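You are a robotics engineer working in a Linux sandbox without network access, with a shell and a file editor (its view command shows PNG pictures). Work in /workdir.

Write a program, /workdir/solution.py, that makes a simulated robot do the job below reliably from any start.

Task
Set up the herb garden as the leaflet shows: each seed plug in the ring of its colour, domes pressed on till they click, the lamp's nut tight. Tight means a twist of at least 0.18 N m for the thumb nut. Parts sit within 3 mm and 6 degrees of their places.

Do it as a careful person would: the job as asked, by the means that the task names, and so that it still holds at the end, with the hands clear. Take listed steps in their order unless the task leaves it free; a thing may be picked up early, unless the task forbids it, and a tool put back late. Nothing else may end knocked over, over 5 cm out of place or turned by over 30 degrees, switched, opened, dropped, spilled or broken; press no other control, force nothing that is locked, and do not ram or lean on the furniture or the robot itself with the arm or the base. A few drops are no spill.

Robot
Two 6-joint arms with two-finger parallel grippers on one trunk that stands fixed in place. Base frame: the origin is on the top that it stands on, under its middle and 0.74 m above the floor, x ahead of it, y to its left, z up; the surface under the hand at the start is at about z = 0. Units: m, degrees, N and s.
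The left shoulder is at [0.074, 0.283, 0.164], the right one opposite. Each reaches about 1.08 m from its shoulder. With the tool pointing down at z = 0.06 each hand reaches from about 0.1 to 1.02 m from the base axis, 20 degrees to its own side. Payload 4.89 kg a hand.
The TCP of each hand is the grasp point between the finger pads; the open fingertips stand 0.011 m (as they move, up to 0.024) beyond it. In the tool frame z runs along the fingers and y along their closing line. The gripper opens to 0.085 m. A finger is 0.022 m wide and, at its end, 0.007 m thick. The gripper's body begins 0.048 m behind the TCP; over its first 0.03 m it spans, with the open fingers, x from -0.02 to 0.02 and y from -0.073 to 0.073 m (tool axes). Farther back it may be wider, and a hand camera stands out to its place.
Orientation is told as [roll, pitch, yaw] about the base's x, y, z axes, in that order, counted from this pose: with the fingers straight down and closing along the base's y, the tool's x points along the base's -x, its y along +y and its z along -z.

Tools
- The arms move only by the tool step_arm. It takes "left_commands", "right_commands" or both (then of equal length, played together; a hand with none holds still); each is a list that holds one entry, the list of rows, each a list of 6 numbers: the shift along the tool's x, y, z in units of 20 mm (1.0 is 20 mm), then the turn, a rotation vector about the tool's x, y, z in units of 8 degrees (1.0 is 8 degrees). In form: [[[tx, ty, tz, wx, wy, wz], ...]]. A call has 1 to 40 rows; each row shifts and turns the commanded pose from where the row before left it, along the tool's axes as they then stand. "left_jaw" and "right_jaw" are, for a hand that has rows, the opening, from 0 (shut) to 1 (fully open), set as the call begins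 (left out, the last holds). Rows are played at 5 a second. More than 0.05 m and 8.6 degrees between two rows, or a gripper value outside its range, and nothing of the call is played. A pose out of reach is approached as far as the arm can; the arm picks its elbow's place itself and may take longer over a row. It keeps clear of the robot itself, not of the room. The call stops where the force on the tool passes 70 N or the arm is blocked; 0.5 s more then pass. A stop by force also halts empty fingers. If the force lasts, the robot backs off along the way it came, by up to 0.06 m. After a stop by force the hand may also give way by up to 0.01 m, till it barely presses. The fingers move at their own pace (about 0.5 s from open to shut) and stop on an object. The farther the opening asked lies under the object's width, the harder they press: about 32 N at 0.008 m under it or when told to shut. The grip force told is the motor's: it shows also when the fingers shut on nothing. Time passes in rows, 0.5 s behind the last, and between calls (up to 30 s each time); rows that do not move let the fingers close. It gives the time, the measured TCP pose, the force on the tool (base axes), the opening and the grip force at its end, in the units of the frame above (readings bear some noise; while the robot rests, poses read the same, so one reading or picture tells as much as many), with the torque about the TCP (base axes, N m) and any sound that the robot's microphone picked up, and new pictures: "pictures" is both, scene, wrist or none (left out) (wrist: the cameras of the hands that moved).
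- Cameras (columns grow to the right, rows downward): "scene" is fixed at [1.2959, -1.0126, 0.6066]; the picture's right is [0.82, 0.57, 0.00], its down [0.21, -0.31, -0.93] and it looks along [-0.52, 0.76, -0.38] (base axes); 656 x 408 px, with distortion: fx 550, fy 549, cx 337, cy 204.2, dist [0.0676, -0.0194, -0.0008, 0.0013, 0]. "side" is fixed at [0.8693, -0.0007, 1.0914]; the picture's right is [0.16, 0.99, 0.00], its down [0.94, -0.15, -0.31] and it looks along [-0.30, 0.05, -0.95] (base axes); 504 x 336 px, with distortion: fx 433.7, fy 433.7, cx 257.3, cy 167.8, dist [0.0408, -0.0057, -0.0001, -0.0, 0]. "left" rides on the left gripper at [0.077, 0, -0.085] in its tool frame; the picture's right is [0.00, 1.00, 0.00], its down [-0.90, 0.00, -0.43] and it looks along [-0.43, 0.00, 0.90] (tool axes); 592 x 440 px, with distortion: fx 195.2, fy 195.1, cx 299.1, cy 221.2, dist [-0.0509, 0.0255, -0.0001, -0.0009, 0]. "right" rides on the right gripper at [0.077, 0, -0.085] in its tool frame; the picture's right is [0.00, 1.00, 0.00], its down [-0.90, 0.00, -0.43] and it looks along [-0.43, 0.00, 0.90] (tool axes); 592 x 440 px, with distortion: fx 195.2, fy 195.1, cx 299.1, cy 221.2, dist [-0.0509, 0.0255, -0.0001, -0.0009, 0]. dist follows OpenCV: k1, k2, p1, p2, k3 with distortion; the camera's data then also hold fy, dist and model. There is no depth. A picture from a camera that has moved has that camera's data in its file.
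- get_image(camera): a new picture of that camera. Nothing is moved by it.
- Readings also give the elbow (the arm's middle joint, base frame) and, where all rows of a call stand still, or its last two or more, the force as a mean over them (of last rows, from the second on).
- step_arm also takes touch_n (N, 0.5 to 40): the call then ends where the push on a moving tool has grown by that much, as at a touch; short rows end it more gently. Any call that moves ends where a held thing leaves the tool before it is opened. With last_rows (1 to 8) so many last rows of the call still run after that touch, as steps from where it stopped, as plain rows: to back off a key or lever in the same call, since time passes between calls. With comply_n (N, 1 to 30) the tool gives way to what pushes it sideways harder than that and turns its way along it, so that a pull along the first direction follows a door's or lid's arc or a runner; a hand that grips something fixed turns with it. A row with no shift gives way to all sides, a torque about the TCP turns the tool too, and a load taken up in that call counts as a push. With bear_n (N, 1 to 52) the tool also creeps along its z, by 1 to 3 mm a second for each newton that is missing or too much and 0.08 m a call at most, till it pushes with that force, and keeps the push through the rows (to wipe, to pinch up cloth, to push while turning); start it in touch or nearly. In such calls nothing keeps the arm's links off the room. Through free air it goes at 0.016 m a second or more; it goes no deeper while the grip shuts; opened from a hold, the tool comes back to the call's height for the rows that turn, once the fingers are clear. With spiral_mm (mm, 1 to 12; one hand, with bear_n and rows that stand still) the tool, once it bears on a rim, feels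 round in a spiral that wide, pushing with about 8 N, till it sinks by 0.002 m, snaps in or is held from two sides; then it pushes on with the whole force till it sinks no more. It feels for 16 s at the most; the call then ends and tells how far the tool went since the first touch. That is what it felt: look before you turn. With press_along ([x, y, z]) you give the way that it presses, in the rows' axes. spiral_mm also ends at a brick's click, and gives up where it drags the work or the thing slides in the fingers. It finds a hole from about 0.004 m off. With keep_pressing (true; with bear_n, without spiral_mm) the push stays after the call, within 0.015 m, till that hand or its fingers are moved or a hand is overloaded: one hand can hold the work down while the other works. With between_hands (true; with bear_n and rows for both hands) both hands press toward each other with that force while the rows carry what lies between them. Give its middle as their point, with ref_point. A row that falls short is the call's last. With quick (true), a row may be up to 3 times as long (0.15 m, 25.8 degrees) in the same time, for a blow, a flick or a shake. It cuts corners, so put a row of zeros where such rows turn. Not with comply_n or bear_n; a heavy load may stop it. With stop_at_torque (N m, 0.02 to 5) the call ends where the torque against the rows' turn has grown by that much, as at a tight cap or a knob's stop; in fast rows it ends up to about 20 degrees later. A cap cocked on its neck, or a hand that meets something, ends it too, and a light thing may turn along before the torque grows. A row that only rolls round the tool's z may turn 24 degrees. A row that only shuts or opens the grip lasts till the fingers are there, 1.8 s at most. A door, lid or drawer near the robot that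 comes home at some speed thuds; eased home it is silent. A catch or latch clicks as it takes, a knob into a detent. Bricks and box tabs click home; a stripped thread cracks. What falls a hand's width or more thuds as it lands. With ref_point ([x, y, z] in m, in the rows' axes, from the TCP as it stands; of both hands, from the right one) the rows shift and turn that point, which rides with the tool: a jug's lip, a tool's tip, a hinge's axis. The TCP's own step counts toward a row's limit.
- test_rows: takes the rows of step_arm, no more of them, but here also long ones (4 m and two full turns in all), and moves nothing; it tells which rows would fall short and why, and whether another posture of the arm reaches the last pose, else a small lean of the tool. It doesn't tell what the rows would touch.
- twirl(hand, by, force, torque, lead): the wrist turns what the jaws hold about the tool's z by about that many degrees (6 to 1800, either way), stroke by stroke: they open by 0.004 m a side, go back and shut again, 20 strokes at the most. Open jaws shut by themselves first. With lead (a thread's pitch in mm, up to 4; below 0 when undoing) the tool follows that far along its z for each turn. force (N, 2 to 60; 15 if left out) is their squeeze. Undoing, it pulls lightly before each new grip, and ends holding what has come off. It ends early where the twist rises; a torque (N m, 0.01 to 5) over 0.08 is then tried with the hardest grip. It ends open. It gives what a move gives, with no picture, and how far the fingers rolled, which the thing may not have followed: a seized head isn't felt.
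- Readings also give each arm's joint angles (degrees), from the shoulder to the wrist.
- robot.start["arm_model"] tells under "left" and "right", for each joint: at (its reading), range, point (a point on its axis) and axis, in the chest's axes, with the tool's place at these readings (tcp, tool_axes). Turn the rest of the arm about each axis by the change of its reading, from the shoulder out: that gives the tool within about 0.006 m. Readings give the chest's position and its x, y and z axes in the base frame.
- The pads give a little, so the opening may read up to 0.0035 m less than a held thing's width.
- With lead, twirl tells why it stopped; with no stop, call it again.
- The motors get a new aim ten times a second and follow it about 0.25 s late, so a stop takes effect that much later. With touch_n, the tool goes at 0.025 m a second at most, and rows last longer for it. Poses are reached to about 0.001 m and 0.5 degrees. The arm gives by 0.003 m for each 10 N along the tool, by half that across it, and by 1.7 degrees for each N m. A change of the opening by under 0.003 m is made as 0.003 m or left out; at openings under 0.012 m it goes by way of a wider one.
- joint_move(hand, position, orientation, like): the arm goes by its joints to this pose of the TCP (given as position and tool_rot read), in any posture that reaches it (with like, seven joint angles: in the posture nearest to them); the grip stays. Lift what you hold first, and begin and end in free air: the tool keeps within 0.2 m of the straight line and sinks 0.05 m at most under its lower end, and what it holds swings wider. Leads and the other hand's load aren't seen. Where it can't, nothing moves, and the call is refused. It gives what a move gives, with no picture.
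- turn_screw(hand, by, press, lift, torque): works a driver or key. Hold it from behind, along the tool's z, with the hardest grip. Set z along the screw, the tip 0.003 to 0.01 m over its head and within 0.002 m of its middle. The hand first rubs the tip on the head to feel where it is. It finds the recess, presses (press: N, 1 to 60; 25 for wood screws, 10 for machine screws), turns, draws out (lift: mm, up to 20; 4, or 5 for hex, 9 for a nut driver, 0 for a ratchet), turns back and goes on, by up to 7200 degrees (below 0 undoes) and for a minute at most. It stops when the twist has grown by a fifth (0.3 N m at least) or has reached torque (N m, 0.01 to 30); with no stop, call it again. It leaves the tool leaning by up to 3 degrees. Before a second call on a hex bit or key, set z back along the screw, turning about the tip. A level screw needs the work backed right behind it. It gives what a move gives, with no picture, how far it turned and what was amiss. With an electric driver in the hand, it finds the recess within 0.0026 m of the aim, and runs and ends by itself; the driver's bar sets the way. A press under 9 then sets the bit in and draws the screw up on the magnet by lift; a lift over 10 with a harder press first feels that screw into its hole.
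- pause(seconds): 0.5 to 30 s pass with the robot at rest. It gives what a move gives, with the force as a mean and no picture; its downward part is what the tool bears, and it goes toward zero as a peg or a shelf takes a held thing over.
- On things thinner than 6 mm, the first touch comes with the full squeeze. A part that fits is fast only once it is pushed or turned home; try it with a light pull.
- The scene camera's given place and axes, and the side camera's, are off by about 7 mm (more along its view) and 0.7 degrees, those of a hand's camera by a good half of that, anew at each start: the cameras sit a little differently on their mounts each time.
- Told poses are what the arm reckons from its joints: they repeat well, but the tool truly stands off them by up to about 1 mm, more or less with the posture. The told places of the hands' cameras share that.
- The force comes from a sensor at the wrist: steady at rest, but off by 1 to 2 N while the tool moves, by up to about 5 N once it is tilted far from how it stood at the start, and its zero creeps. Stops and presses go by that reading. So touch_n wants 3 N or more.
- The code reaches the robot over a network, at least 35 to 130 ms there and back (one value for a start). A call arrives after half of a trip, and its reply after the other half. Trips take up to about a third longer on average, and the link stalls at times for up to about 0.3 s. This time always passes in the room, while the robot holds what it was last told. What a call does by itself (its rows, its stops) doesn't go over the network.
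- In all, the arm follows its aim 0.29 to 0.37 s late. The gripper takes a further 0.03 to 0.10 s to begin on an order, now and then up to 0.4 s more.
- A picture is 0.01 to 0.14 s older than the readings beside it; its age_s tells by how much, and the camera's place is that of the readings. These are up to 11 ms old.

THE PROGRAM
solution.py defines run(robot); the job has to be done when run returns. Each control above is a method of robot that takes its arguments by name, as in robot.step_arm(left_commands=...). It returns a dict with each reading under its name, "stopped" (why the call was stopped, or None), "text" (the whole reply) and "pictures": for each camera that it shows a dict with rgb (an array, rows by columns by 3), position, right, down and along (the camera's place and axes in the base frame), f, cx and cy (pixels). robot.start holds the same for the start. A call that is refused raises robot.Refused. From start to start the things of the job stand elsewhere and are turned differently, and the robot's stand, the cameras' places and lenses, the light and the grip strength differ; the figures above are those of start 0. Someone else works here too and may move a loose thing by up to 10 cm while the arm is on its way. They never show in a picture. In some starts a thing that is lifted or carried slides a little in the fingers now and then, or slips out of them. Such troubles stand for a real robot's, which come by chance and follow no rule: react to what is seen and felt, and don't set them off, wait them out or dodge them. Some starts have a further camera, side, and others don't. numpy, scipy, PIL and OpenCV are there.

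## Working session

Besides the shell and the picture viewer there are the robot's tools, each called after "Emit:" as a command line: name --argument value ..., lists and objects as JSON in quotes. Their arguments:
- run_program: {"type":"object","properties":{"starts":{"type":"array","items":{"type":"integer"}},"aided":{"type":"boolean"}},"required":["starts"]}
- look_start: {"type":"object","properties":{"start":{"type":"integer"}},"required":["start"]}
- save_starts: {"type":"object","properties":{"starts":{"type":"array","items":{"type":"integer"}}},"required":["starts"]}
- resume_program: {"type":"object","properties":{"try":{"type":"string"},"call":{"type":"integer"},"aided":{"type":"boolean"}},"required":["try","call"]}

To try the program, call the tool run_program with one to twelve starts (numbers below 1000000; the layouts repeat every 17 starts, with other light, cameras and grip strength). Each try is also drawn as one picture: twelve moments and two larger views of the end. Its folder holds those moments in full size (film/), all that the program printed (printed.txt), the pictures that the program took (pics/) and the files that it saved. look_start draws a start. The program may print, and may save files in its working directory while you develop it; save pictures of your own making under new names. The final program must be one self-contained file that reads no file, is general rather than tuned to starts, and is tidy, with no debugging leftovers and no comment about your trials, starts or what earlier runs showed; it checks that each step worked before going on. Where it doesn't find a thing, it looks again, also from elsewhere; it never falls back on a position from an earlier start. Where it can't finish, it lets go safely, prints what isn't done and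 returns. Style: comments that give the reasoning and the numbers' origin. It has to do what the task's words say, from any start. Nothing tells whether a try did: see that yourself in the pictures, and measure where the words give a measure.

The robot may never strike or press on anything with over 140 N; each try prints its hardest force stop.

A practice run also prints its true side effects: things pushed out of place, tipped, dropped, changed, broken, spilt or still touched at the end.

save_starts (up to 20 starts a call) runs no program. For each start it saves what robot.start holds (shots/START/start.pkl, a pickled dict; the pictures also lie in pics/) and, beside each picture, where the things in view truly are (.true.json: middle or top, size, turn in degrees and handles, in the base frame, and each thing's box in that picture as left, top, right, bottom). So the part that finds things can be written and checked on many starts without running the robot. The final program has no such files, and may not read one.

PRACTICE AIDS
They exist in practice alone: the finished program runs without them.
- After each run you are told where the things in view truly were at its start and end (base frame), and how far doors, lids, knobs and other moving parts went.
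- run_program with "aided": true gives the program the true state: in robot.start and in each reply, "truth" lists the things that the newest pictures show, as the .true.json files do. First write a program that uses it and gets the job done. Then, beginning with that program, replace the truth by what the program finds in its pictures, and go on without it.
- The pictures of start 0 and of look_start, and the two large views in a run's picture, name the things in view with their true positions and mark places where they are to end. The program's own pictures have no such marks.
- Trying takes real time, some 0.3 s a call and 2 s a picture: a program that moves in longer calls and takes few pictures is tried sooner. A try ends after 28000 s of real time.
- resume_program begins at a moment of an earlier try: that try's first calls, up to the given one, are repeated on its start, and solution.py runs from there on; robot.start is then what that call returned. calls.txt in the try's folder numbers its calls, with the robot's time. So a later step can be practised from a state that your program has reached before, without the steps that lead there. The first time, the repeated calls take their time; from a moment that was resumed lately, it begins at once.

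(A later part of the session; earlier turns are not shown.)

```bash
cd /workdir && cat src/5_task.py
```

```text
# -------------------------------------------------------------------- task

# Places for the TCP from which the table before the robot is searched: first the
# two sides of the tank, where the parts are laid out, then all that is in reach.
SPOTS = [(0.52, -0.34), (0.54, -0.45), (0.52, 0.18), (0.54, 0.29),
         (0.45, 0.23), (0.62, 0.25), (0.62, -0.4), (0.45, -0.38)]
MORE_SPOTS = [(x, y) for x in (0.4, 0.55, 0.7) for y in np.arange(-0.6, 0.61, 0.15)]

# Where a part lands on a rim, it is tried again this far aside (mm): the fits leave 0.8 mm.
ASIDE = [(0, 0), (0, 0), (0, 1.3), (0, -1.3), (1.3, 0), (-1.3, 0), (0, 2.6), (0, -2.6)]

NEEDED_TWIST = 0.18     # N m, from the task
TRIES = 6               # for each step

# The sheet is taken by its faces, 2 cm under the middle of its top edge.
LEAFLET_HOLD = frame(MM * np.array([0, 138, 246])) @ turn(X, -30) @ DOWN


def camera_over(tool):
    """The tool set back so that the camera looks down on the place where the fingers were."""
    if tool[2, 0] < -0.2:       # leaning with the camera lowermost, it can't look straight down
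        return tool
    return shifted(tool, -CAMERA_OFFSET * tool[:3, 0] * (1, 1, 0))


class Gardener:
    """Knows where everything is, and does the leaflet's steps."""

    def __init__(self, robot):
        self.robot = robot
        self.right, self.left = Arm(robot, "right"), Arm(robot, "left")
        self.fixed = []     # the leaflet, which is to be kept clear of
        self.loose = []     # the parts that lie about or are in a hand
        self.built = {}     # the tank and what is on it, by the names in STEPS
        self.laid_out = []          # the parts where they were found, which marks the trays
        self.fallen = set()         # the kinds of which one may have fallen over
        self.leaflet_home = None    # where the leaflet stood, while it is set aside
        self.last_seen = None       # where the part in hand, or the last one, was seen
        self.taken_from = None

    def others(self, *these):
        return [thing for thing in (*self.fixed, *self.loose, *self.built.values())
                if thing not in these]

    def partner(self, arm):
        return self.left if arm is self.right else self.right

    def arm_for(self, place):
        return self.left if place[1] > 0.02 else self.right

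    def room(self, arm, *without):
        return Room(arm, self.partner(arm), self.others(arm.load, *without))

    # ---- getting about

    def park(self, arm):
        if np.linalg.norm(arm.tool - arm.parking) > 0.05:
            arm.follow(self.room(arm).route(arm.parking, arm.opening))

    def choose_parking(self):
        """Drawn back, over the garden's height and as far to its own side as the leaflet allows."""
        for arm in (self.right, self.left):
            wanted = pointing_down((0.35, 0, 0.38) + 0.45 * arm.outward)
            arm.parking = self.room(arm).near(wanted, 0.085)

    def travel(self, arm, goal, opening=None):
        self.park(self.partner(arm))
        arm.follow(self.room(arm).route(goal, opening or arm.opening), opening)

    def look_from(self, arm, tool, opening=None):
        """A picture from this pose, or from as near it as is free."""
        self.travel(arm, self.room(arm).near(tool, opening or arm.opening), opening)
        return arm.look()

    # ---- the leaflet

    def find_leaflet(self):
        """It stands between robot and parts, where the upper arms could lean on it."""
        # High and near, the upper arm stands steep. The picture's long side runs toward the robot.
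        for arm, y, yaw in ((self.right, -0.18, 90), (self.left, 0.15, -90), (self.right, 0, 90)):
            view = self.look_from(arm, pointing_down((0.4, y, 0.42), yaw))
            for leaflet in search(LEAFLET, view, [], 0)[:1]:
                self.fixed = [Thing(LEAFLET, upright(leaflet.pose, 0))]
                fit(self.fixed, [view], [], spread(10, 0, 0, 2))
                self.choose_parking()
                return True
        return False

    def better_place_for_leaflet(self):
        """A pose in which it leaves the shoulders more room over the parts, if they need it."""
        leaflet, tank = self.fixed[0], self.built["tank"]
        tools = [min((part.pose @ hold for hold, _ in holds(part)), key=lambda tool: tool[2, 2],
                     default=pointing_down(part.middle)) for part in self.loose]
        tools += [pointing_down((*spot, 0.24)) for spot in SPOTS if self.missing()]
        reaches = [(self.arm_for(tool[:3, 3]), tool) for tool in tools]
        reaches += [(arm, pointing_down(carry(tank.pose, MM * np.array([x, 0, 125]))))
                    for x in RINGS.values() for arm in (self.right, self.left)]
        balls = [arm.skeleton(joints) for arm, tool in reaches for up in (0, 0.1)
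                 if (joints := arm.solve(shifted(tool, up * Z))) is not None]
        centres, radii = (np.concatenate(column) for column in zip(*balls))
        low = (centres[:, 0] < 0.4) & (centres[:, 2] < 0.4)

        def room_left(thing):
            # Over 4 cm is as good as any, and of such places the nearest is the best.
            room = (cdist(centres[low], thing.points).min(1) - radii[low]).min()
            return min(room, 0.04) - 0.01 * np.linalg.norm(thing.middle - leaflet.middle)

        # It goes farther forward than it stands only when it is known what lies there.
        farthest = leaflet.points[:, 0].max() if self.missing() else 0.35
        places = [Thing(LEAFLET, frame((x, y, 0)) @ turn(Z, 90))
                  for x in np.arange(0.25, farthest, 0.008) for y in np.arange(-0.08, 0.09, 0.01)]
        # The trays' rims stand up to 35 mm beyond the parts in them.
        taken = self.others(leaflet) + self.laid_out
        best = next((place for place in sorted(places, key=room_left, reverse=True)
                     if all(gap(place, thing, 0.05) > 0.045 for thing in taken)), leaflet)
        return best.pose if room_left(leaflet) < min(0.02, room_left(best) - 0.006) else None

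    def carry_leaflet(self, goal):
        """Take the leaflet by its top edge, lift it over the trays' rims and set it at this pose."""
        arm, leaflet = self.right, self.fixed[0]
        self.fixed.append(Thing(LEAFLET, goal))
        self.choose_parking()
        self.fixed.pop()
        hold, back = leaflet.pose @ LEAFLET_HOLD, frame(-0.075 * Z)
        self.travel(arm, hold @ back, 0.05)
        try:
            arm.play(line(arm.aim, hold, pace=0.005), touch_n=4)
            if not arm.stopped:
                arm.wait(4, opening=0)
            if not 1.5 * MM < arm.opening < 6 * MM:     # the sheet is 3 mm thick
                raise Mishap("the fingers did not close on the leaflet")
            arm.follow(line(arm.aim, shifted(hold, 0.02 * Z), pace=0.006))
            arm.follow(line(arm.aim, shifted(goal @ LEAFLET_HOLD, 0.02 * Z), pace=0.012))
            arm.follow(line(arm.aim, goal @ LEAFLET_HOLD, pace=0.004))
        finally:
            leaflet.pose = upright(arm.tool @ np.linalg.inv(LEAFLET_HOLD), 0)
            arm.let_go(0.05)
            arm.follow(line(arm.aim, arm.aim @ back))

    def shift_leaflet(self, goal):
        for _ in range(TRIES):
            if self.find_leaflet():
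                if abs(self.fixed[0].points - carry(goal, LEAFLET.points)).max() < 0.012:
                    return
                try:
                    self.carry_leaflet(goal)
                except Mishap as trouble:
                    print(f"The leaflet has to be taken again: {trouble}.")
        raise Mishap("the leaflet could not be moved")

    def make_room(self):
        if self.fixed and (place := self.better_place_for_leaflet()) is not None:
            if self.leaflet_home is None:
                self.leaflet_home = self.fixed[0].pose
            self.shift_leaflet(place)

    # ---- finding things

    def calibrate(self, arm):
        """Find how the camera sits, from four views of the tank, which stands level on the table.

        Half a turn of the wrist tells the camera's place, near and far views
        its tilt, and the shifts along the tank its turn.
        """
        tank, views = self.built["tank"], []
        arm.camera.mount = arm.camera.told
        for yaw, along, height in ((80, 0.05, 0.27), (70, -0.04, 0.13),
                                   (-100, 0.04, 0.13), (-90, -0.05, 0.27)):
            place = carry(tank.pose, (along, 0, height))
            views.append(self.look_from(arm, pointing_down(place, yaw)))
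            if fit([tank], views, self.others(tank), spread(15, 0, 0, 3), (12, 7, 4, 2, 2),
                   camera=arm.camera) < 0.45:
                raise Mishap("the tank is not where it was seen")
        # Only the socket tells its back from its front.
        about = Thing(TANK, tank.pose @ turn(Z, 180))
        if sum(agreement([about], view, []) - agreement([tank], view, []) for view in views) > 0:
            tank.pose = about.pose
            fit([tank], views, self.others(tank), spread(3, 0, 0, 1), camera=arm.camera)

    def find_tank(self):
        for spot in sorted(MORE_SPOTS, key=lambda spot: np.hypot(spot[0] - 0.56, spot[1])):
            try:
                self.built.clear()
                view = self.look_from(self.arm_for(spot), pointing_down((*spot, 0.3), 80))
                for tank in search(TANK, view, self.others(), 0)[:1]:
                    self.built["tank"] = Thing(TANK, upright(tank.pose, 0))
                    self.calibrate(self.right)
                    self.calibrate(self.left)
                    return
            except Mishap as trouble:
                print(f"Looking again: {trouble}.")
        raise Mishap("the tank was not found")

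    def missing(self):
        return [kind for kind, count in KIT.items()
                if sum(thing.kind is kind for thing in self.others()) < count]

    def forget_moved(self, view):
        """Strike off the loose parts that this view should show and doesn't; return them."""
        gone = [thing for thing in self.loose if in_plain_sight(thing, view, self.others(thing))
                and fit([replace(thing)], [view], self.others(thing), spread(3, 2, 1, 3)) < 0.45]
        self.loose = [thing for thing in self.loose if thing not in gone]
        return gone

    def take_stock(self, views):
        """Add the missing parts that the last view shows and an earlier one bears out."""
        self.forget_moved(views[-1])
        for kind in self.missing() if len(views) > 1 else ():
            others, borne_out = self.others(), []
            for thing in search(kind, views[-1], others, TRAY, kind in self.fallen):
                earlier = [view for view in views[:-1] if in_plain_sight(thing, view, others)]
                if earlier:
                    thing.sure = fit([thing], [*earlier[-2:], views[-1]], others, spread(5, 5, 1, 3))
                    # Parts mostly lie as they were laid out, which decides where looks don't.
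                    usual = abs(thing.tilt - kind.rests[0][1]) < 20
                    borne_out += [(thing.sure + 0.12 * usual, thing)] if thing.sure > 0.6 else []
            for _, thing in sorted(borne_out, key=lambda pair: -pair[0]):
                # Where two things claim one place, the one that is clearly better borne out stays.
                rivals = [other for other in self.others() if gap(thing, other) < -4 * MM]
                if kind in self.missing() and all(rival in self.loose and rival.kind is not kind
                                                  and rival.sure < thing.sure - 0.1
                                                  for rival in rivals):
                    self.loose = [other for other in self.loose if other not in rivals] + [thing]

    def survey(self, spots, done):
        """Look down from one spot after another till done() holds."""
        views = []
        for spot in spots:
            if done():
                return
            try:
                views.append(self.look_from(self.arm_for(spot), pointing_down((*spot, 0.24)), 0.085))
                self.take_stock(views)
            except Mishap as trouble:
                print(f"Looking from elsewhere: {trouble}.")

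    def look_around(self, place):
        """Search for what is missing round this place: things are moved by 10 cm at most."""
        spots = [place[:2] + (0.04 + x, y) for x, y in ((0, -0.04), (0, 0.04), (-0.08, 0.1),
                                                        (-0.08, -0.1), (0.08, -0.1), (0.08, 0.1))]
        self.survey(spots, lambda: not self.missing())

    def find(self, kind):
        """The loose parts of this kind; the whole table is searched if none is known."""
        def known():
            return [thing for thing in self.loose if thing.kind is kind]

        near = self.right.tool[:2, 3] if self.last_seen is None else self.last_seen[:2]
        if not known():
            self.fallen.add(kind)
        self.survey(sorted(MORE_SPOTS, key=lambda spot: np.linalg.norm(spot - near)), known)
        if not known():
            raise Mishap(f"no {kind.name} was found")
        return known()

    def follow_garden(self, view):
        """Fit the tank, with all that is on it, to this view; False if it isn't there."""
        garden = list(self.built.values())
        trial = [replace(thing) for thing in garden]
        if fit(trial, [view], self.others(*garden), spread(3, 0, 0, 1)) < 0.4:
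            return False
        for thing, fitted in zip(garden, trial):
            thing.pose = fitted.pose
        return True

    def find_garden(self, arm):
        """Find the tank again from above, within 12 cm and 30 degrees; tell if it was moved."""
        garden = list(self.built.values())
        middle = garden[0].middle
        for yaw in (0, 80, -80):
            view = self.look_from(arm, camera_over(pointing_down((*middle[:2], 0.3), yaw)))
            turns = [twist(np.r_[0, 0, 0, np.radians(spin) * Z], middle) for spin in range(-30, 31, 6)]
            guesses = [[Thing(thing.kind, motion @ thing.pose) for thing in garden] for motion in turns]
            matches = Plan(view, garden[0].top, []).match(guesses, 0.12)
            (_, shift), guess = max(zip(matches, guesses), key=lambda pair: pair[0][0])
            for thing in guess:
                thing.pose = shifted(thing.pose, shift)
            if fit(guess, [view], self.others(*garden), spread(15, 0, 0, 6), (10, 6, 4, 2, 2)) > 0.5:
                moved = abs(guess[0].points - garden[0].points).max() > 3 * MM
                for thing, fitted in zip(garden, guess):
                    thing.pose = fitted.pose
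                return moved
        raise Mishap("the tank is not to be seen")

    # ---- handling parts

    def seat(self, support, offset, views=()):
        """The pose of a part in its seat; with views, the support is measured in them first."""
        measured = replace(support)
        if views:
            others = self.others(support) + [view.load for view in views]
            fit([measured], views, others, spread(2, 0, support.kind.wobble, 1), (3, 2, 2))
        place = carry(measured.pose, MM * np.array(offset))
        return frame(place) @ turn(Z, heading(self.built["tank"].pose))

    def measure(self, part, views):
        """Fit a loose part to close views. If it stands on tray or table, its height is known."""
        sure = fit([part], views, self.others(part), spread(3, 3, 1.5, 2))
        for floor in (TRAY, 0):
            if part.tilt < 5 and len(views) > 1 and abs(part.foot - floor) < 2.5 * MM:
                level = Thing(part.kind, upright(part.pose, floor))
                if fit([level], views, self.others(part), spread(3, 0, 0, 2), (4, 2, 2)) > sure - 0.2:
                    part.pose = level.pose
                break
        return sure

    def pick(self, kind, seat):
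        """Take up a part of this kind in a way in which it can be set into the seat."""
        options = [(*self.room(arm, part).best_grasp(part, seat), part)
                   for part in self.find(kind) for arm in (self.right, self.left)]
        cost, grasp, part = min(options, key=lambda option: option[0])
        if np.isinf(cost):
            self.make_room()
            raise Mishap(f"the {kind.name} can't be taken as it lies")
        arm, opening, views = grasp.arm, grasp.width + SPARE, []
        self.last_seen = part.middle

        def over(clearance):
            tool = part.pose @ grasp.hold
            return shifted(tool, (part.top + clearance - hand(tool, opening).foot) * Z)

        # One picture from over the part and one from the last moment, since it may get moved.
        for close in (False, True):
            if close:
                self.travel(arm, over(8 * MM))
                views.append(arm.look())
            else:
                views.append(self.look_from(arm, camera_over(over(0.06)), opening))
            for moved in self.forget_moved(views[-1]):
                self.look_around(moved.middle)
                raise Mishap(f"the {moved.kind.name} was not where it had been seen")
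            if self.measure(part, views) < 0.3:
                self.loose.remove(part)
                self.look_around(part.middle)
                raise Mishap(f"the {kind.name} does not look as it should")

        arm.settle(over(8 * MM))
        height = (part.pose @ grasp.hold)[2, 3]
        arm.lower(arm.aim[2, 3] - height)
        if arm.tool[2, 3] > height + 3 * MM:
            raise Mishap(f"the fingers met something on the way to the {kind.name}")
        arm.wait(4, opening=grasp.width - kind.squeeze * MM)
        if arm.empty or abs(arm.opening - grasp.width) > 4 * MM:
            raise Mishap(f"the fingers did not close on the {kind.name}")
        # The pads have drawn the part to their middle and turned it flat to them.
        held = relative(arm.tool, part.pose)
        grip = carry(held, MM * np.array(kind.grip))
        way = held[:3, :3] @ grasp.hold[:3, 1]
        arm.load, arm.grasp = part, twist(np.r_[-grip[1] * Y, np.cross(way, Y)], grip) @ held
        self.taken_from = part.pose
        return arm

    def measure_load(self, arm, view):
        """See how the part sits in the fingers: it may have slid or swung between the pads."""
        part = arm.load
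        about = arm.tool @ frame(carry(arm.grasp, MM * np.array(part.kind.grip)))
        doubt = np.r_[MM * np.array([0.5, 0.3, 0.8]), np.radians([0.4, 0.8, 0.4])]

        def trial(slide, swing):
            amounts = np.r_[MM * slide, 0, np.radians(swing), 0]
            guess = Thing(part.kind, twist(amounts, about[:3, 3], about[:3, :3]) @ part.pose)
            sure = fit([guess], [view], self.others(part), doubt, (3, 2, 2), about)
            # It takes clear evidence that the part has moved, and the more the farther.
            moved = np.linalg.norm(slide) + abs(swing)
            return sure - 0.08 * bool(moved) - 0.005 * moved, guess.pose

        trials = [trial(0 * Z, 0)]
        if trials[0][0] < 0.85:
            # It slides the way its weight pulls, as the hand stands now or stood before.
            down = unit(-arm.tool[2, :3] * (1, 0, 1))
            ways = [down] if angle(down, Z) < 20 else [down, Z]
            slides = [0 * Z] + [far * way for far in (3, 6, 9) for way in ways]
            trials += [trial(slide, swing) for slide in slides for swing in range(-12, 13, 2)]
        part.pose = max(trials, key=lambda pair: pair[0])[1]
        arm.grasp = relative(arm.tool, part.pose)

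    def place(self, arm, support, offset):
        """Set the held part into its seat and return that; the part stays in the fingers."""
        part, kind = arm.load, arm.load.kind
        asides, views, confirmed = list(ASIDE), [], False

        def over(height, aside=(0, 0)):
            place = frame(MM * np.array([*aside, kind.entry + height]))
            return seat @ place @ turn(Z, spin) @ np.linalg.inv(arm.grasp)

        for _ in range(len(ASIDE) + 8):
            # As in picking, one picture is from over the seat and one from the last moment.
            if views:
                self.travel(arm, over(6))
                views[1:] = [arm.look()]
            else:
                seat = self.seat(support, offset)
                cost, spin = self.room(arm).best_seat(kind, np.linalg.inv(arm.grasp), seat,
                                                      arm.opening + SPARE, arm.tool)
                if np.isinf(cost):
                    raise Mishap(f"the {kind.name} can't be set as it is held")
                views = [self.look_from(arm, camera_over(over(25)))]
            self.measure_load(arm, views[-1])
            if not self.follow_garden(views[-1]) and not confirmed:
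                confirmed, views = not self.find_garden(arm), []
                continue
            seat = self.seat(support, offset, views)
            if len(views) == 1:
                continue
            arm.settle(over(6, asides.pop(0)))
            # 6 N stays under the 7 N that move the tank, and is enough to slip off a bevel.
            borne = arm.sink(MM * (kind.entry + 11), 6)
            if borne and part.pose[2, 3] < seat[2, 3] + kind.play * MM:
                return seat @ turn(Z, spin)
            arm.rise(over(6)[2, 3] - arm.aim[2, 3])
            if not asides:
                break
        raise Mishap(f"the {kind.name} does not go in")

    def click(self, arm):
        """Press harder and harder till the dome clicks, which takes 5 to 45 N."""
        for force in (12, 22, 32, 42, 52):
            if not arm.clicked:
                arm.press(force)

    def touch_top(self, arm, part):
        """Set the shut fingertips on the part's top; return how far that is above its place."""
        tool = pointing_down((*part.middle[:2], part.top + fingertip(0)), heading(arm.tool @ DOWN))
        self.travel(arm, shifted(tool, 0.025 * Z))
        arm.wait(4, opening=0)
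        arm.lower(0.03)
        if not arm.stopped:
            raise Mishap(f"the {part.kind.name} is not to be felt")
        arm.press(3)
        return arm.tool[2, 3] - tool[2, 3]

    def press_dome(self, arm, dome):
        """Press it by its top, should it not have clicked while it was held."""
        if not arm.clicked:
            self.touch_top(arm, dome)
            self.click(arm)
        if not arm.clicked:
            raise Mishap("the dome did not click")

    def twirl(self, arm, degrees):
        """Turn the nut on its thread of 1 mm; True once the twist is well over the one asked for."""
        arm.load = None
        arm.read(self.robot.twirl(hand=arm.side, by=degrees, force=15, lead=float(np.sign(degrees)),
                                  torque=1.4 * NEEDED_TWIST))
        return "twist" in (arm.stopped or "")

    def tighten(self, arm, nut):
        """Run the nut down its six turns, and feel that it is the lamp that stopped it."""
        for _ in range(3):
            tight = any(self.twirl(arm, 1800) for _ in range(5))
            grip = arm.tool
            over = self.touch_top(arm, nut)
            if tight and over < 2 * MM:
                return
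            # It sits askew on the thread or hasn't caught: take it anew, and back a turn first.
            arm.rise(0.02)
            arm.wait(4, opening=nut.kind.closings[0][1] * MM + SPARE)
            arm.settle(pointing_down((*nut.middle[:2], grip[2, 3]), heading(grip @ DOWN)))
            self.twirl(arm, -360)
        raise Mishap("the nut did not come tight")

    def sits(self, arm, part, least=0.4):
        """Whether the pictures show this part in its seat; if so, it gets the measured pose."""
        tool = pointing_down((*part.middle[:2], part.top + 0.05), heading(arm.tool @ DOWN))
        for pose in (tool, camera_over(tool)):
            view, seen = self.look_from(arm, pose, max(arm.opening, 0.04)), replace(part)
            sure = fit([seen], [view], self.others(part), spread(1.5, 1, part.kind.wobble, 1))
            if sure > least and np.linalg.norm(seen.pose[:3, 3] - part.pose[:3, 3]) < 3 * MM:
                part.pose = seen.pose
                return True
        return False

    def free_hands(self):
        """After a mishap: set down what is held where it came from, open, and look for what fell."""
        for arm in (self.right, self.left):
            part = arm.load
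            if part and not arm.empty:
                tool = self.taken_from @ np.linalg.inv(arm.grasp)
                self.travel(arm, self.room(arm).near(tool, arm.opening))
                arm.follow(line(arm.aim, shifted(tool, 0.015 * Z)))
                arm.lower(0.025)
                arm.let_go(arm.opening + SPARE)
            elif part:
                arm.let_go(0.085)
                self.loose.remove(part)
                self.last_seen = part.middle
                self.fallen.add(part.kind)
                self.look_around(part.middle)

    def mount(self, name, kind, support, offset):
        arm = self.pick(kind, self.seat(support, offset))
        part, arm.clicked = arm.load, False
        seat = self.place(arm, support, offset)
        if kind is DOME:
            self.click(arm)
        if kind is NUT:
            arm.load = None
        else:
            arm.let_go(arm.opening + SPARE)
        part.pose = seat
        self.loose.remove(part)
        self.built[name] = part
        try:
            if kind is NUT:
                self.tighten(arm, part)
            if not self.sits(arm, part):
                raise Mishap(f"the {name} is not to be seen in its seat")
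            if kind is DOME:
                self.press_dome(arm, part)
        except Mishap:
            del self.built[name]
            raise

    def prepare(self):
        self.find_leaflet()
        self.find_tank()
        self.find_leaflet()     # now with a calibrated camera
        # The leaflet may bar some views at first.
        for _ in range(2):
            self.survey(SPOTS, lambda: not self.missing())
            self.laid_out = [replace(part) for part in self.loose]
            self.make_room()

    def build(self):
        self.prepare()
        for name, kind, support, offset in STEPS:
            for _ in range(TRIES):
                try:
                    self.mount(name, kind, self.built[support], offset)
                    print(f"Done: {name}.")
                    break
                except Mishap as trouble:
                    print(f"The {name} has to be tried again: {trouble}.")
                    self.free_hands()
            else:
                raise Mishap(f"the {name} could not be fitted")

    def put_leaflet_back(self):
        if self.leaflet_home is not None:
            self.shift_leaflet(self.leaflet_home)

    def withdraw(self):
        for arm in (self.right, self.left):
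            self.park(arm)


def run(robot):
    gardener = Gardener(robot)
    for stage in (gardener.build, gardener.free_hands, gardener.put_leaflet_back, gardener.withdraw):
        try:
            stage()
        except (Mishap, robot.Refused) as trouble:
            print(f"Gave up: {trouble}.")
    left = [name for name, *_ in STEPS if name not in gardener.built]
    print(f"Not done: {', '.join(left)}." if left else "The herb garden is set up.")
```

```bash
cd /workdir && cat src/1_shapes.py src/3_arm.py
```

```text
"""Set up the herb garden as its leaflet shows.

The leaflet's order is: deck on the tank, baskets in the rings, plugs in the
baskets, domes on the baskets, post in its socket, lamp on the post, thumb nut.

Every part is a small model made of convex pieces. The hand cameras find a part
by its colour and measure it by fitting the model's outline to the edges in the
picture. The fits of the kit leave about half a millimetre, much less than the
cameras are off on their mounts, so each camera is first calibrated on the tank.

Lengths are in metres and angles in degrees, but for the kit's own measures,
which are in millimetres. A pose is a 4 x 4 matrix in the robot's base frame.
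"""

import functools
import itertools
from dataclasses import dataclass, replace

import cv2
import numpy as np
from scipy.spatial import ConvexHull
from scipy.spatial.distance import cdist
from scipy.spatial.transform import Rotation

MM = 0.001
X, Y, Z = np.eye(3)


# ---------------------------------------------------------------- geometry

def unit(vectors):
    return vectors / (np.linalg.norm(vectors, axis=-1, keepdims=True) + 1e-12)


def frame(place=(0, 0, 0), axes=np.eye(3)):
    pose = np.eye(4)
    pose[:3, :3], pose[:3, 3] = axes, place
    return pose


def turn(axis, degrees):
    return frame(axes=cv2.Rodrigues(axis * np.radians(degrees))[0])


def shifted(pose, shift):
    return frame(shift) @ pose


def carry(pose, points):
    """Points given in a frame, as they lie in the frame that the pose is told in."""
    return points @ pose[:3, :3].T + pose[:3, 3]


def relative(base, pose):
    return np.linalg.solve(base, pose)


def turn_of(pose):
    """The pose's turn as a rotation vector in degrees."""
    return Rotation.from_matrix(pose[:3, :3]).as_rotvec(degrees=True)


def twist(amounts, pivot, axes=np.eye(3)):
    """The motion by three shifts along the axes and three turns (rad) about them at the pivot."""
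    spin = cv2.Rodrigues(axes @ amounts[3:])[0]
    return frame(pivot + axes @ amounts[:3] - spin @ pivot, spin)


def angle(a, b):
    return np.degrees(np.arccos(np.clip(unit(a) @ unit(b), -1, 1)))


def heading(pose):
    return np.degrees(np.arctan2(pose[1, 0], pose[0, 0]))


def upright(pose, height):
    return frame((*pose[:2, 3], height)) @ turn(Z, heading(pose))


# ------------------------------------------------------------------ models

def lathe(*profile, x=0.0, y=0.0):
    """Corners of a round body, from (radius, height) pairs in millimetres."""
    around = np.linspace(0, 2 * np.pi, 32, endpoint=False)
    # A polygon of 32 sides lies 0.3 % inside its circle on average.
    ring = 1.003 * np.c_[np.cos(around), np.sin(around), 0 * around]
    return MM * np.vstack([r * ring + (x, y, z) for r, z in profile])


def block(xs, ys, zs, corner=0.0):
    """Corners of a box given in millimetres, its upright edges rounded by `corner`."""
    rim = [(x - np.sign(np.cos(a)) * corner + corner * np.cos(a),
            y - np.sign(np.sin(a)) * corner + corner * np.sin(a))
           for a in np.radians(np.arange(9, 360, 18))
           for x, y in [(xs[int(np.cos(a) > 0)], ys[int(np.sin(a) > 0)])]]
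    return MM * np.unique([(x, y, z) for x, y in rim for z in zs], axis=0)


class Solid:
    """A convex body. Its outline shows where `colour` ends (None: any edge may be it)."""

    facing = None
    side = 1

    def __init__(self, points, colour=None, drawn=True):
        self.points, self.colour, self.drawn = points, colour, drawn
        self.planes = np.unique(ConvexHull(points).equations.round(6), axis=0)
        self.middle = (points.min(0) + points.max(0)) / 2
        self.radius = np.linalg.norm(points - self.middle, axis=1).max()


class Face:
    """A flat convex patch on a part. With side -1 it is a hole in `colour`."""

    drawn = True

    def __init__(self, points, colour=None, facing=Z, side=1):
        self.points, self.colour, self.facing, self.side = points, colour, facing, side


def white_box(xs, ys, zs, ways=(Z,)):
    """White plastic shows its colour only on the face that is up, so each face stands alone."""
    points = block(xs, ys, zs)
    faces = [Face(points[np.isclose(points @ way, (points @ way).max())], "white", way)
             for way in ways]
    return [Solid(points, "white", drawn=False), *faces]


@dataclass(eq=False)
class Kind:
    """What a part looks like, how it can lie and how it is handled (millimetres, degrees)."""

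    name: str
    colour: str
    pieces: list
    rests: tuple = ((X, 0),)        # the turns from upright in which it can lie
    spins: tuple = (0,)             # turns about its z that leave it the same
    grip: tuple = (0, 0, 0)         # the middle of the band that the pads take
    closings: tuple = ()            # (way, width) in which the pads may close on it
    reach: float = 0.0              # how far the fingertips go beyond the grip
    leans: tuple = (0,)             # of the tool against its z; above 0 the camera is uppermost
    entry: float = 0.0              # height over its seat at which it can first touch
    play: float = 0.0               # it is home if it stops no higher than this over its seat
    wobble: float = 0.3             # how far it can lean in its seat
    squeeze: float = 85.0           # the jaws are told to close so far under its width

    def __post_init__(self):
        self.solids = [piece for piece in self.pieces if isinstance(piece, Solid)]
        self.centres = np.array([solid.middle for solid in self.solids])
        self.radii = np.array([solid.radius for solid in self.solids])
        self.points = np.vstack([solid.points for solid in self.solids])
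        self.middle = (self.points.min(0) + self.points.max(0)) / 2
        self.radius = np.linalg.norm(self.points - self.middle, axis=1).max()
        self.round = self.spins is ANY_SPIN


ANY_SPIN = tuple(range(0, 360, 15))
RING_PITCH, RING_Y = 80, 6
RINGS = {"green": -RING_PITCH, "purple": 0, "orange": RING_PITCH}
SOCKET_Y = 66.3


def all_round(width):
    return tuple((turn(Z, spin)[:3, 0], width) for spin in ANY_SPIN)


# All measures are the kit's own. A part's origin is at its foot; x runs along
# the row of rings, and y points to the back, where the post's socket is.
TANK = Kind("tank", "tank", [
    # Its foot is lost in its own shadow, so only the rims are drawn.
    Solid(block((-130, 130), (-55, 55), (0, 75), 15.5), "tank", drawn=False),
    Solid(block((-15, 15), (55, 77.5), (0, 74)), "tank", drawn=False),
    Face(block((-130, 130), (-55, 55), (75,), 15.5), "tank"),
    Face(block((-125.9, 125.9), (-50.9, 50.9), (75,), 11.4)),
    Face(block((-15, 15), (55, 77.5), (74,)), "tank"),
    Face(block((-11.8, 11.8), (SOCKET_Y - 7.8, SOCKET_Y + 7.8), (74,))),
])

# The pads can take the deck only by its middle ring: the plate is wider than the jaws open.
DECK = Kind("deck", "white", [
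    Solid(block((-125, 125), (-50, 50), (0, 7), 8), drawn=False),
    Solid(block((-130, 130), (-55, 55), (7, 11), 12), "white", drawn=False),
    Face(block((-130, 130), (-55, 55), (11,), 12), "white"),
    *[piece for colour, x in RINGS.items() for piece in (
        Solid(lathe((27, 11), (27, 21), x=x, y=RING_Y), colour),
        Face(lathe((21.5, 21), x=x, y=RING_Y), colour, side=-1))],
], grip=(0, RING_Y, 17), closings=all_round(54), reach=5.2, leans=(0, 12, 22), entry=7, play=2.5)

# Its fingertips meet the ring 5 mm before its flange does; the cone guides it the rest of the way.
BASKET = Kind("basket", "dark", [
    Solid(lathe((15, 0), (20.5, 45)), "dark"),
    Solid(lathe((25.8, 45), (25.8, 54)), "dark"),
    Solid(lathe((21, 54), (21, 60)), "dark"),
], rests=((X, 0), (X, 77), (X, 180)), spins=ANY_SPIN, grip=(0, 0, 49.5), closings=all_round(52),
    reach=9.5, leans=(0, 15, 28, 40, -35), entry=45, play=8)

# Plants are spoilt by a hard grip: 5 mm under the width gives 18 N instead of 32.
PLUGS = {colour: Kind(f"{colour} plug", colour, [
    Solid(lathe((11.5, 0), (13, 11))),
    Solid(lathe((13.5, 11), (17.6, 46), (17.6, 70)), colour),
    Face(lathe((9, 70)), colour, side=-1),
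], rests=((X, 0), (X, 83), (X, 180)), spins=ANY_SPIN, grip=(0, 0, 63), closings=all_round(35.2),
    reach=7, leans=(0, 15, 28, -40), entry=55, play=4, squeeze=5) for colour in RINGS}

DOME = Kind("dome", "clear", [
    Solid(lathe((23.2, 0), (23.8, 30), (21.5, 33.2), (8, 35.7)), "clear"),
], rests=((X, 0), (X, 90), (X, 180)), spins=ANY_SPIN, grip=(0, 0, 20), closings=all_round(48),
    reach=8.5, leans=(0, 15, 28, 40, -45), entry=20, play=6.5)

# It lies flat and has to stand. Taken aslant, the tool leans 60 degrees to pick
# it and 30 to set it, and the post's upper end passes beside the palm.
POST = Kind("post", "white", [
    *white_box((-10.8, 10.8), (-6.9, 6.9), (0, 205), (X, Y, Z, -X, -Y, -Z)),
    Solid(lathe((2.7, 205), (2.7, 227)), "metal"),
], rests=((X, 90), (Y, 90)), spins=(0, 180), grip=(0, 0, 141),
    closings=((X, 22), (-X, 22), (Y, 14), (-Y, 14)), reach=13, leans=(-30, -42, -54),
    entry=50, play=4, wobble=1)

# Its origin is under the hole for the post's stud. It droops till the nut is tight.
LAMP = Kind("lamp", "white", [
    *white_box((-109.5, 109.5), (-77.2, -42.2), (12, 26.8)),
    *white_box((-15.5, 15.5), (-42.2, 15.2), (16, 23.8)),
    Solid(block((-15.5, 15.5), (-11.4, 11.4), (0, 16)), drawn=False),
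    Face(lathe((3.4, 23.8)), "white", side=-1),
], grip=(0, -28.2, 20), closings=((X, 30.8), (-X, 30.8)), reach=11, leans=(0, 15),
    entry=38, play=3, wobble=4)

# Started on the stud it stands 6 mm over its seat, which is six turns of the thread.
NUT = Kind("nut", "dark", [
    Solid(lathe((8, 0), (8, 4)), drawn=False),
    Solid(lathe((14.6, 4), (14.6, 16)), "dark"),
], rests=((X, 0), (X, 90)), spins=ANY_SPIN, grip=(0, 0, 10), closings=all_round(29),
    reach=6, leans=(0, -45), entry=14, play=9)

# An A3 sheet leaning back by 30 degrees, on a plate with two gussets. Its origin is
# under its lower edge. The points lie close, since the arms' room is measured to them.
SHEET = MM * np.array([(x, 148.5 * up, 7 + 257 * up) for x in np.linspace(-210, 210, 22)
                       for up in np.linspace(0, 1, 12)])
STAND = MM * np.array([(x, 183 - 63 * up, 213 * up) for x in (-127, 127)
                       for up in np.linspace(0, 1, 12)])
LEAFLET = Kind("leaflet", "paper", [
    Solid(np.vstack([SHEET, STAND, block((-210, 210), (0, 193), (0,))]), "paper", drawn=False),
    Face(SHEET[[0, 11, -12, -1]], "paper", unit(np.array([0, -257, 148.5]))),
])

# The leaflet's steps: the part's name and kind, what takes it, and its seat in that one's frame.
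STEPS = [
    ("deck", DECK, "tank", (0, 0, 68)),
    *[(f"{colour} basket", BASKET, "deck", (x, RING_Y, -24)) for colour, x in RINGS.items()],
    *[(f"{colour} plug", PLUGS[colour], f"{colour} basket", (0, 0, 4)) for colour in RINGS],
    *[(f"{colour} dome", DOME, f"{colour} basket", (0, 0, 54)) for colour in RINGS],
    ("post", POST, "tank", (0, SOCKET_Y, 25)),
    ("lamp", LAMP, "post", (0, 0, 189)),
    ("thumb nut", NUT, "lamp", (0, 0, 24)),
]

# How many there are of each kind. Large things come first, so that once found
# they can be left out of the search for small ones of like colour.
KIT = {DECK: 1, LAMP: 1, POST: 1, BASKET: 3, **dict.fromkeys(PLUGS.values(), 1), NUT: 1, DOME: 3}


@dataclass(eq=False)
class Thing:
    kind: Kind
    pose: np.ndarray
    sure: float = 1.0   # how well the pictures bore it out when it was found

    @property
    def middle(self):
        return carry(self.pose, self.kind.middle)

    @property
    def points(self):
        return carry(self.pose, self.kind.points)

    @property
    def foot(self):
        return self.points[:, 2].min()

    @property
    def top(self):
        return self.points[:, 2].max()

    @property
    def tilt(self):
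        return angle(self.pose[:3, 2], Z)

    def solids(self):
        return [(solid, self.pose) for solid in self.kind.solids]


def gap(first, second, far=0.03):
    """How far apart two things are at least, up to `far`; below 0 they may overlap.

    Two convex bodies are as far apart as their shadows on any line: tried are
    their faces' normals and the lines across the axes of both.
    """
    there = relative(first.pose, second.pose)
    ours, theirs = first.kind.solids, second.kind.solids
    apart = cdist(first.kind.centres, carry(there, second.kind.centres))
    close = np.argwhere(apart - first.kind.radii[:, None] - second.kind.radii < far)
    for i, j in close:
        across = np.cross(np.eye(3)[:, None], there[:3, :3].T).reshape(-1, 3)
        across = unit(across[np.linalg.norm(across, axis=1) > 0.01])
        lines = np.vstack([ours[i].planes[:, :3], -theirs[j].planes[:, :3] @ there[:3, :3].T,
                           across, -across]).T
        far = min(far, ((carry(there, theirs[j].points) @ lines).min(0)
                        - (ours[i].points @ lines).max(0)).max())
    return far


def fingertip(opening):
    """How far the tips stand beyond the TCP: they swing on 57.5 mm links, from 11 mm when open."""
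    return np.sqrt(0.0575 ** 2 - (opening / 2 - 0.0055) ** 2) - 0.033


def hand(tool, opening):
    return Thing(gripper(round(opening / MM)), tool)


@functools.cache
def gripper(millimetres):
    """The hand at this opening, in the tool's frame: palm, body, camera, pads and knuckles."""
    half, tip = millimetres / 2, fingertip(millimetres * MM) / MM
    pieces = [Solid(block((-22, 22), (-38, 38), (-100, -54))),
              Solid(lathe((40, -100), (40, -200))),
              Solid(block((-56, -25), (-22, 22), (-120, -84))),
              Solid(block((64, 106), (-16, 16), (-120, -80)))]
    pad = [(11, half, tip), (11, half + 7, tip), (11, half, tip - 38), (11, half + 11, tip - 38)]
    knuckle = [(19.5, half + 2, tip - 44), (19.5, half + 14, tip - 38), (19.5, half + 31, tip - 52),
               (19.5, 62, -94), (19.5, 5, -88)]
    for outline, side in itertools.product((pad, knuckle), (1, -1)):
        pieces.append(Solid(MM * np.array([(s * x, side * y, z) for x, y, z in outline
                                           for s in (1, -1)])))
    return Kind("hand", None, pieces)


# -------------------------------------------------------------------- arms

class Mishap(Exception):
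    """Something did not go as it should; the step may be tried again."""


DOWN = frame(axes=np.diag([-1.0, 1.0, -1.0]))   # the tool at orientation [0, 0, 0]
JOINTS = [0, 1, 3, 4, 5, 6]                     # the third of the seven told angles is no joint
CAMERA_OFFSET = 0.077                           # along the tool's x


def pointing_down(place, yaw=0.0):
    return frame(place) @ turn(Z, yaw) @ DOWN


def line(start, goal, roll=0.0, pace=0.028):
    """Poses for rows along a straight line, eased at both ends.

    `roll` is the part of the turn that the last joint makes, which decides the
    way round. Easing peaks at 1.5 times the mean, and a row may hold 0.05 m and 8.6 degrees.
    """
    rest = turn_of(relative(start, goal @ turn(Z, -roll)))
    shift = goal[:3, 3] - start[:3, 3]
    count = int(max(np.linalg.norm(shift) / pace, np.linalg.norm(rest + roll * Z) / 5.4)) + 2
    evenly = np.arange(1, count + 1) / count
    return [shifted(start @ turn(rest, share) @ turn(Z, share * roll), share * shift)
            for share in evenly ** 2 * (3 - 2 * evenly)]


class Arm:
    """One arm: its readings, its kinematics, what it holds, and its plain moves."""

    def __init__(self, robot, side):
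        start, model = robot.start, robot.start["arm_model"][side]
        chest = frame(start["chest position"], np.transpose(start["chest axes"]))
        self.robot, self.side = robot, side
        self.zero, self.limits = np.array(model["at"])[JOINTS], np.array(model["range"])[JOINTS]
        self.pivots = carry(chest, np.array(model["point"])[JOINTS])
        self.axes = np.array(model["axis"])[JOINTS] @ chest[:3, :3].T
        self.home = chest @ frame(model["tcp"], np.transpose(model["tool_axes"]))
        self.roll_sign = np.sign(self.axes[5] @ self.home[:3, 2])
        self.outward = np.sign(self.pivots[0, 1]) * Y
        self.load = None        # the thing in the fingers
        self.grasp = None       # its pose in the tool's frame
        self.asked = 0.085      # the opening that the jaws were last told
        self.clicked = False
        self.read(start)
        self.parking = self.tool
        self.camera = Camera(start["pictures"][side], self.tool)

    def read(self, reply):
        roll_pitch_yaw = Rotation.from_euler("xyz", reply[f"{self.side}_tool_rot"], degrees=True)
        self.tool = frame(reply[f"{self.side}_position"], roll_pitch_yaw.as_matrix()) @ DOWN
        self.aim = self.tool
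        self.opening = reply[f"{self.side}_width"]
        self.force = np.array(reply[f"{self.side}_ft_force"])
        self.stopped = reply.get("stopped")
        self.clicked |= any(line.startswith("heard") and ("snap" in line or "click" in line)
                            for line in reply.get("text", "").splitlines())
        if self.load:
            self.load.pose = self.tool @ self.grasp

    def forward(self, joints):
        """The tool's pose at these joint angles, and each joint's pivot and axis."""
        motion, pivots, axes = np.eye(4), [], []
        for pivot, axis, change in zip(self.pivots, self.axes, np.radians(joints - self.zero)):
            pivots.append(carry(motion, pivot))
            axes.append(motion[:3, :3] @ axis)
            motion = motion @ twist(np.r_[0, 0, 0, axis * change], pivot)
        return motion @ self.home, np.array(pivots), np.array(axes)

    def solve(self, tool):
        """The joint angles for this pose in the arm's usual posture, or None if it has none."""
        joints, change = self.zero.copy(), relative(self.home, tool)
        joints[5] += self.roll_sign * np.degrees(np.arctan2(change[1, 0] - change[0, 1],
                                                            change[0, 0] + change[1, 1]))
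        for _ in range(20):
            reached, pivots, axes = self.forward(joints)
            error = np.r_[tool[:3, 3] - reached[:3, 3],
                          np.radians(turn_of(tool @ np.linalg.inv(reached)))]
            if abs(error).max() < 1e-4:
                joints[5] = (joints[5] + 180) % 360 - 180
                inside = (joints > self.limits[:, 0] + 3) & (joints < self.limits[:, 1] - 3)
                return joints if inside.all() else None
            rates = np.c_[np.cross(axes, reached[:3, 3] - pivots), axes].T
            step = np.linalg.solve(rates.T @ rates + 1e-4 * np.eye(6), rates.T @ error)
            joints += np.degrees(step / max(1, abs(step).max() / 0.5))
        return None

    def skeleton(self, joints):
        """The arm as a chain of balls, from the shoulder to the gripper's body: centres and radii.

        The upper arm stands beside the base, on its inner side, and the housing of
        the shoulder farther still. That swings forward when the arm swings out, so
        the arc along which it has come must be free as well.
        """
        tool, pivots, axes = self.forward(joints)
        elbow = pivots[2] + axes[1] * ((pivots[1] - pivots[2]) @ axes[1])
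        housing = pivots[1] + 0.05 * unit(pivots[1] - pivots[0])
        arc = [pivots[0] + carry(turn(Z, -self.outward[1] * swing), housing - pivots[0])
               for swing in range(6, 50, 6)]
        corners = [housing, pivots[1], elbow, *pivots[2:], carry(tool, -0.15 * Z)]
        links = [np.linspace(a, b, 2 + int(np.linalg.norm(b - a) / 0.02))
                 for a, b in itertools.pairwise(corners)]
        centres = np.vstack([arc, *links])
        return centres, np.where(np.arange(len(centres)) < len(arc) + len(links[0]), 0.07, 0.052)

    def play(self, poses, opening=None, **options):
        """One call of step_arm through these poses. Raises if the load is gone afterwards."""
        steps = [relative(a, b) for a, b in itertools.pairwise([self.aim, *poses])]
        rows = [np.r_[step[:3, 3] / 0.02, turn_of(step) / 8].tolist() for step in steps]
        options[f"{self.side}_commands"] = [rows]
        if opening is not None:
            self.asked = float(np.clip(opening, 0, 0.085))
            options[f"{self.side}_jaw"] = self.asked / 0.085
        self.read(self.robot.step_arm(**options))
        if not self.stopped:
            # Rows go on from the last aim, which the arm reaches in steps of 1 mm and 0.5 degrees.
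            off = relative(self.tool, poses[-1])
            self.aim = self.tool @ twist(np.r_[off[:3, 3].clip(-0.55 * MM, 0.55 * MM),
                                               np.radians(turn_of(off).clip(-0.3, 0.3))], np.zeros(3))
        if self.load and self.empty:
            raise Mishap(f"the {self.load.kind.name} is not in the fingers")

    @property
    def empty(self):
        return self.opening < self.asked + 2 * MM

    def wait(self, rows=2, **options):
        self.play([self.aim] * rows, **options)

    def follow(self, poses, opening=None):
        """Go through these poses in free air."""
        for first in range(0, len(poses), 40):
            self.play(poses[first:first + 40], opening)
            if self.stopped and "left the tool" in self.stopped:
                # Only a jolt, since play() found the load still there: go on from here.
                rest = poses[first:]
                distances = [np.linalg.norm(relative(self.tool, pose) - np.eye(4)) for pose in rest]
                nearest = int(np.argmin(distances))
                return self.follow(line(self.tool, rest[nearest]) + rest[nearest + 1:], opening)
            if self.stopped:
                raise Mishap(f"the {self.side} arm was stopped: {self.stopped}")

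    def settle(self, goal):
        """Go a short way to this pose, and again if a push before has left the aim elsewhere."""
        for _ in range(3):
            off = relative(self.aim, goal)
            if abs(off[:3, 3]).max() < 0.15 * MM and abs(turn_of(off)).max() < 0.1:
                return
            self.follow(line(self.aim, goal, pace=0.012) + [goal])

    def rise(self, height):
        self.follow(line(self.aim, shifted(self.aim, height * Z), pace=0.02))

    def lower(self, depth):
        """Go straight down till something is touched; rows of 2.5 mm end it gently."""
        count = min(40, int(depth / 0.0025) + 1)
        self.play([shifted(self.aim, -Z * depth * (row + 1) / count) for row in range(count)],
                  touch_n=4)

    def sink(self, depth, force):
        """Go down till the load rests on something; False if nothing bears it within that depth."""
        lowest = self.tool[2, 3] - depth
        while self.tool[2, 3] > lowest + MM:
            self.lower(self.aim[2, 3] - lowest)
            if not self.stopped:
                break
            # A scrape along a guide ends the feeling move too, but gives way to a steady push.
            touched = self.tool[2, 3]
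            self.press(force)
            if touched - self.tool[2, 3] < 1.2 * MM:
                return True
        return False

    def press(self, force):
        self.wait(3, bear_n=force, press_along=(-Z @ self.tool[:3, :3]).tolist())

    def let_go(self, opening):
        self.load = None
        self.wait(3, opening=opening)

    def look(self):
        picture = self.robot.get_image(camera=self.side)["pictures"][self.side]
        return View(picture, self.camera, self.tool, self.opening, self.load)
```

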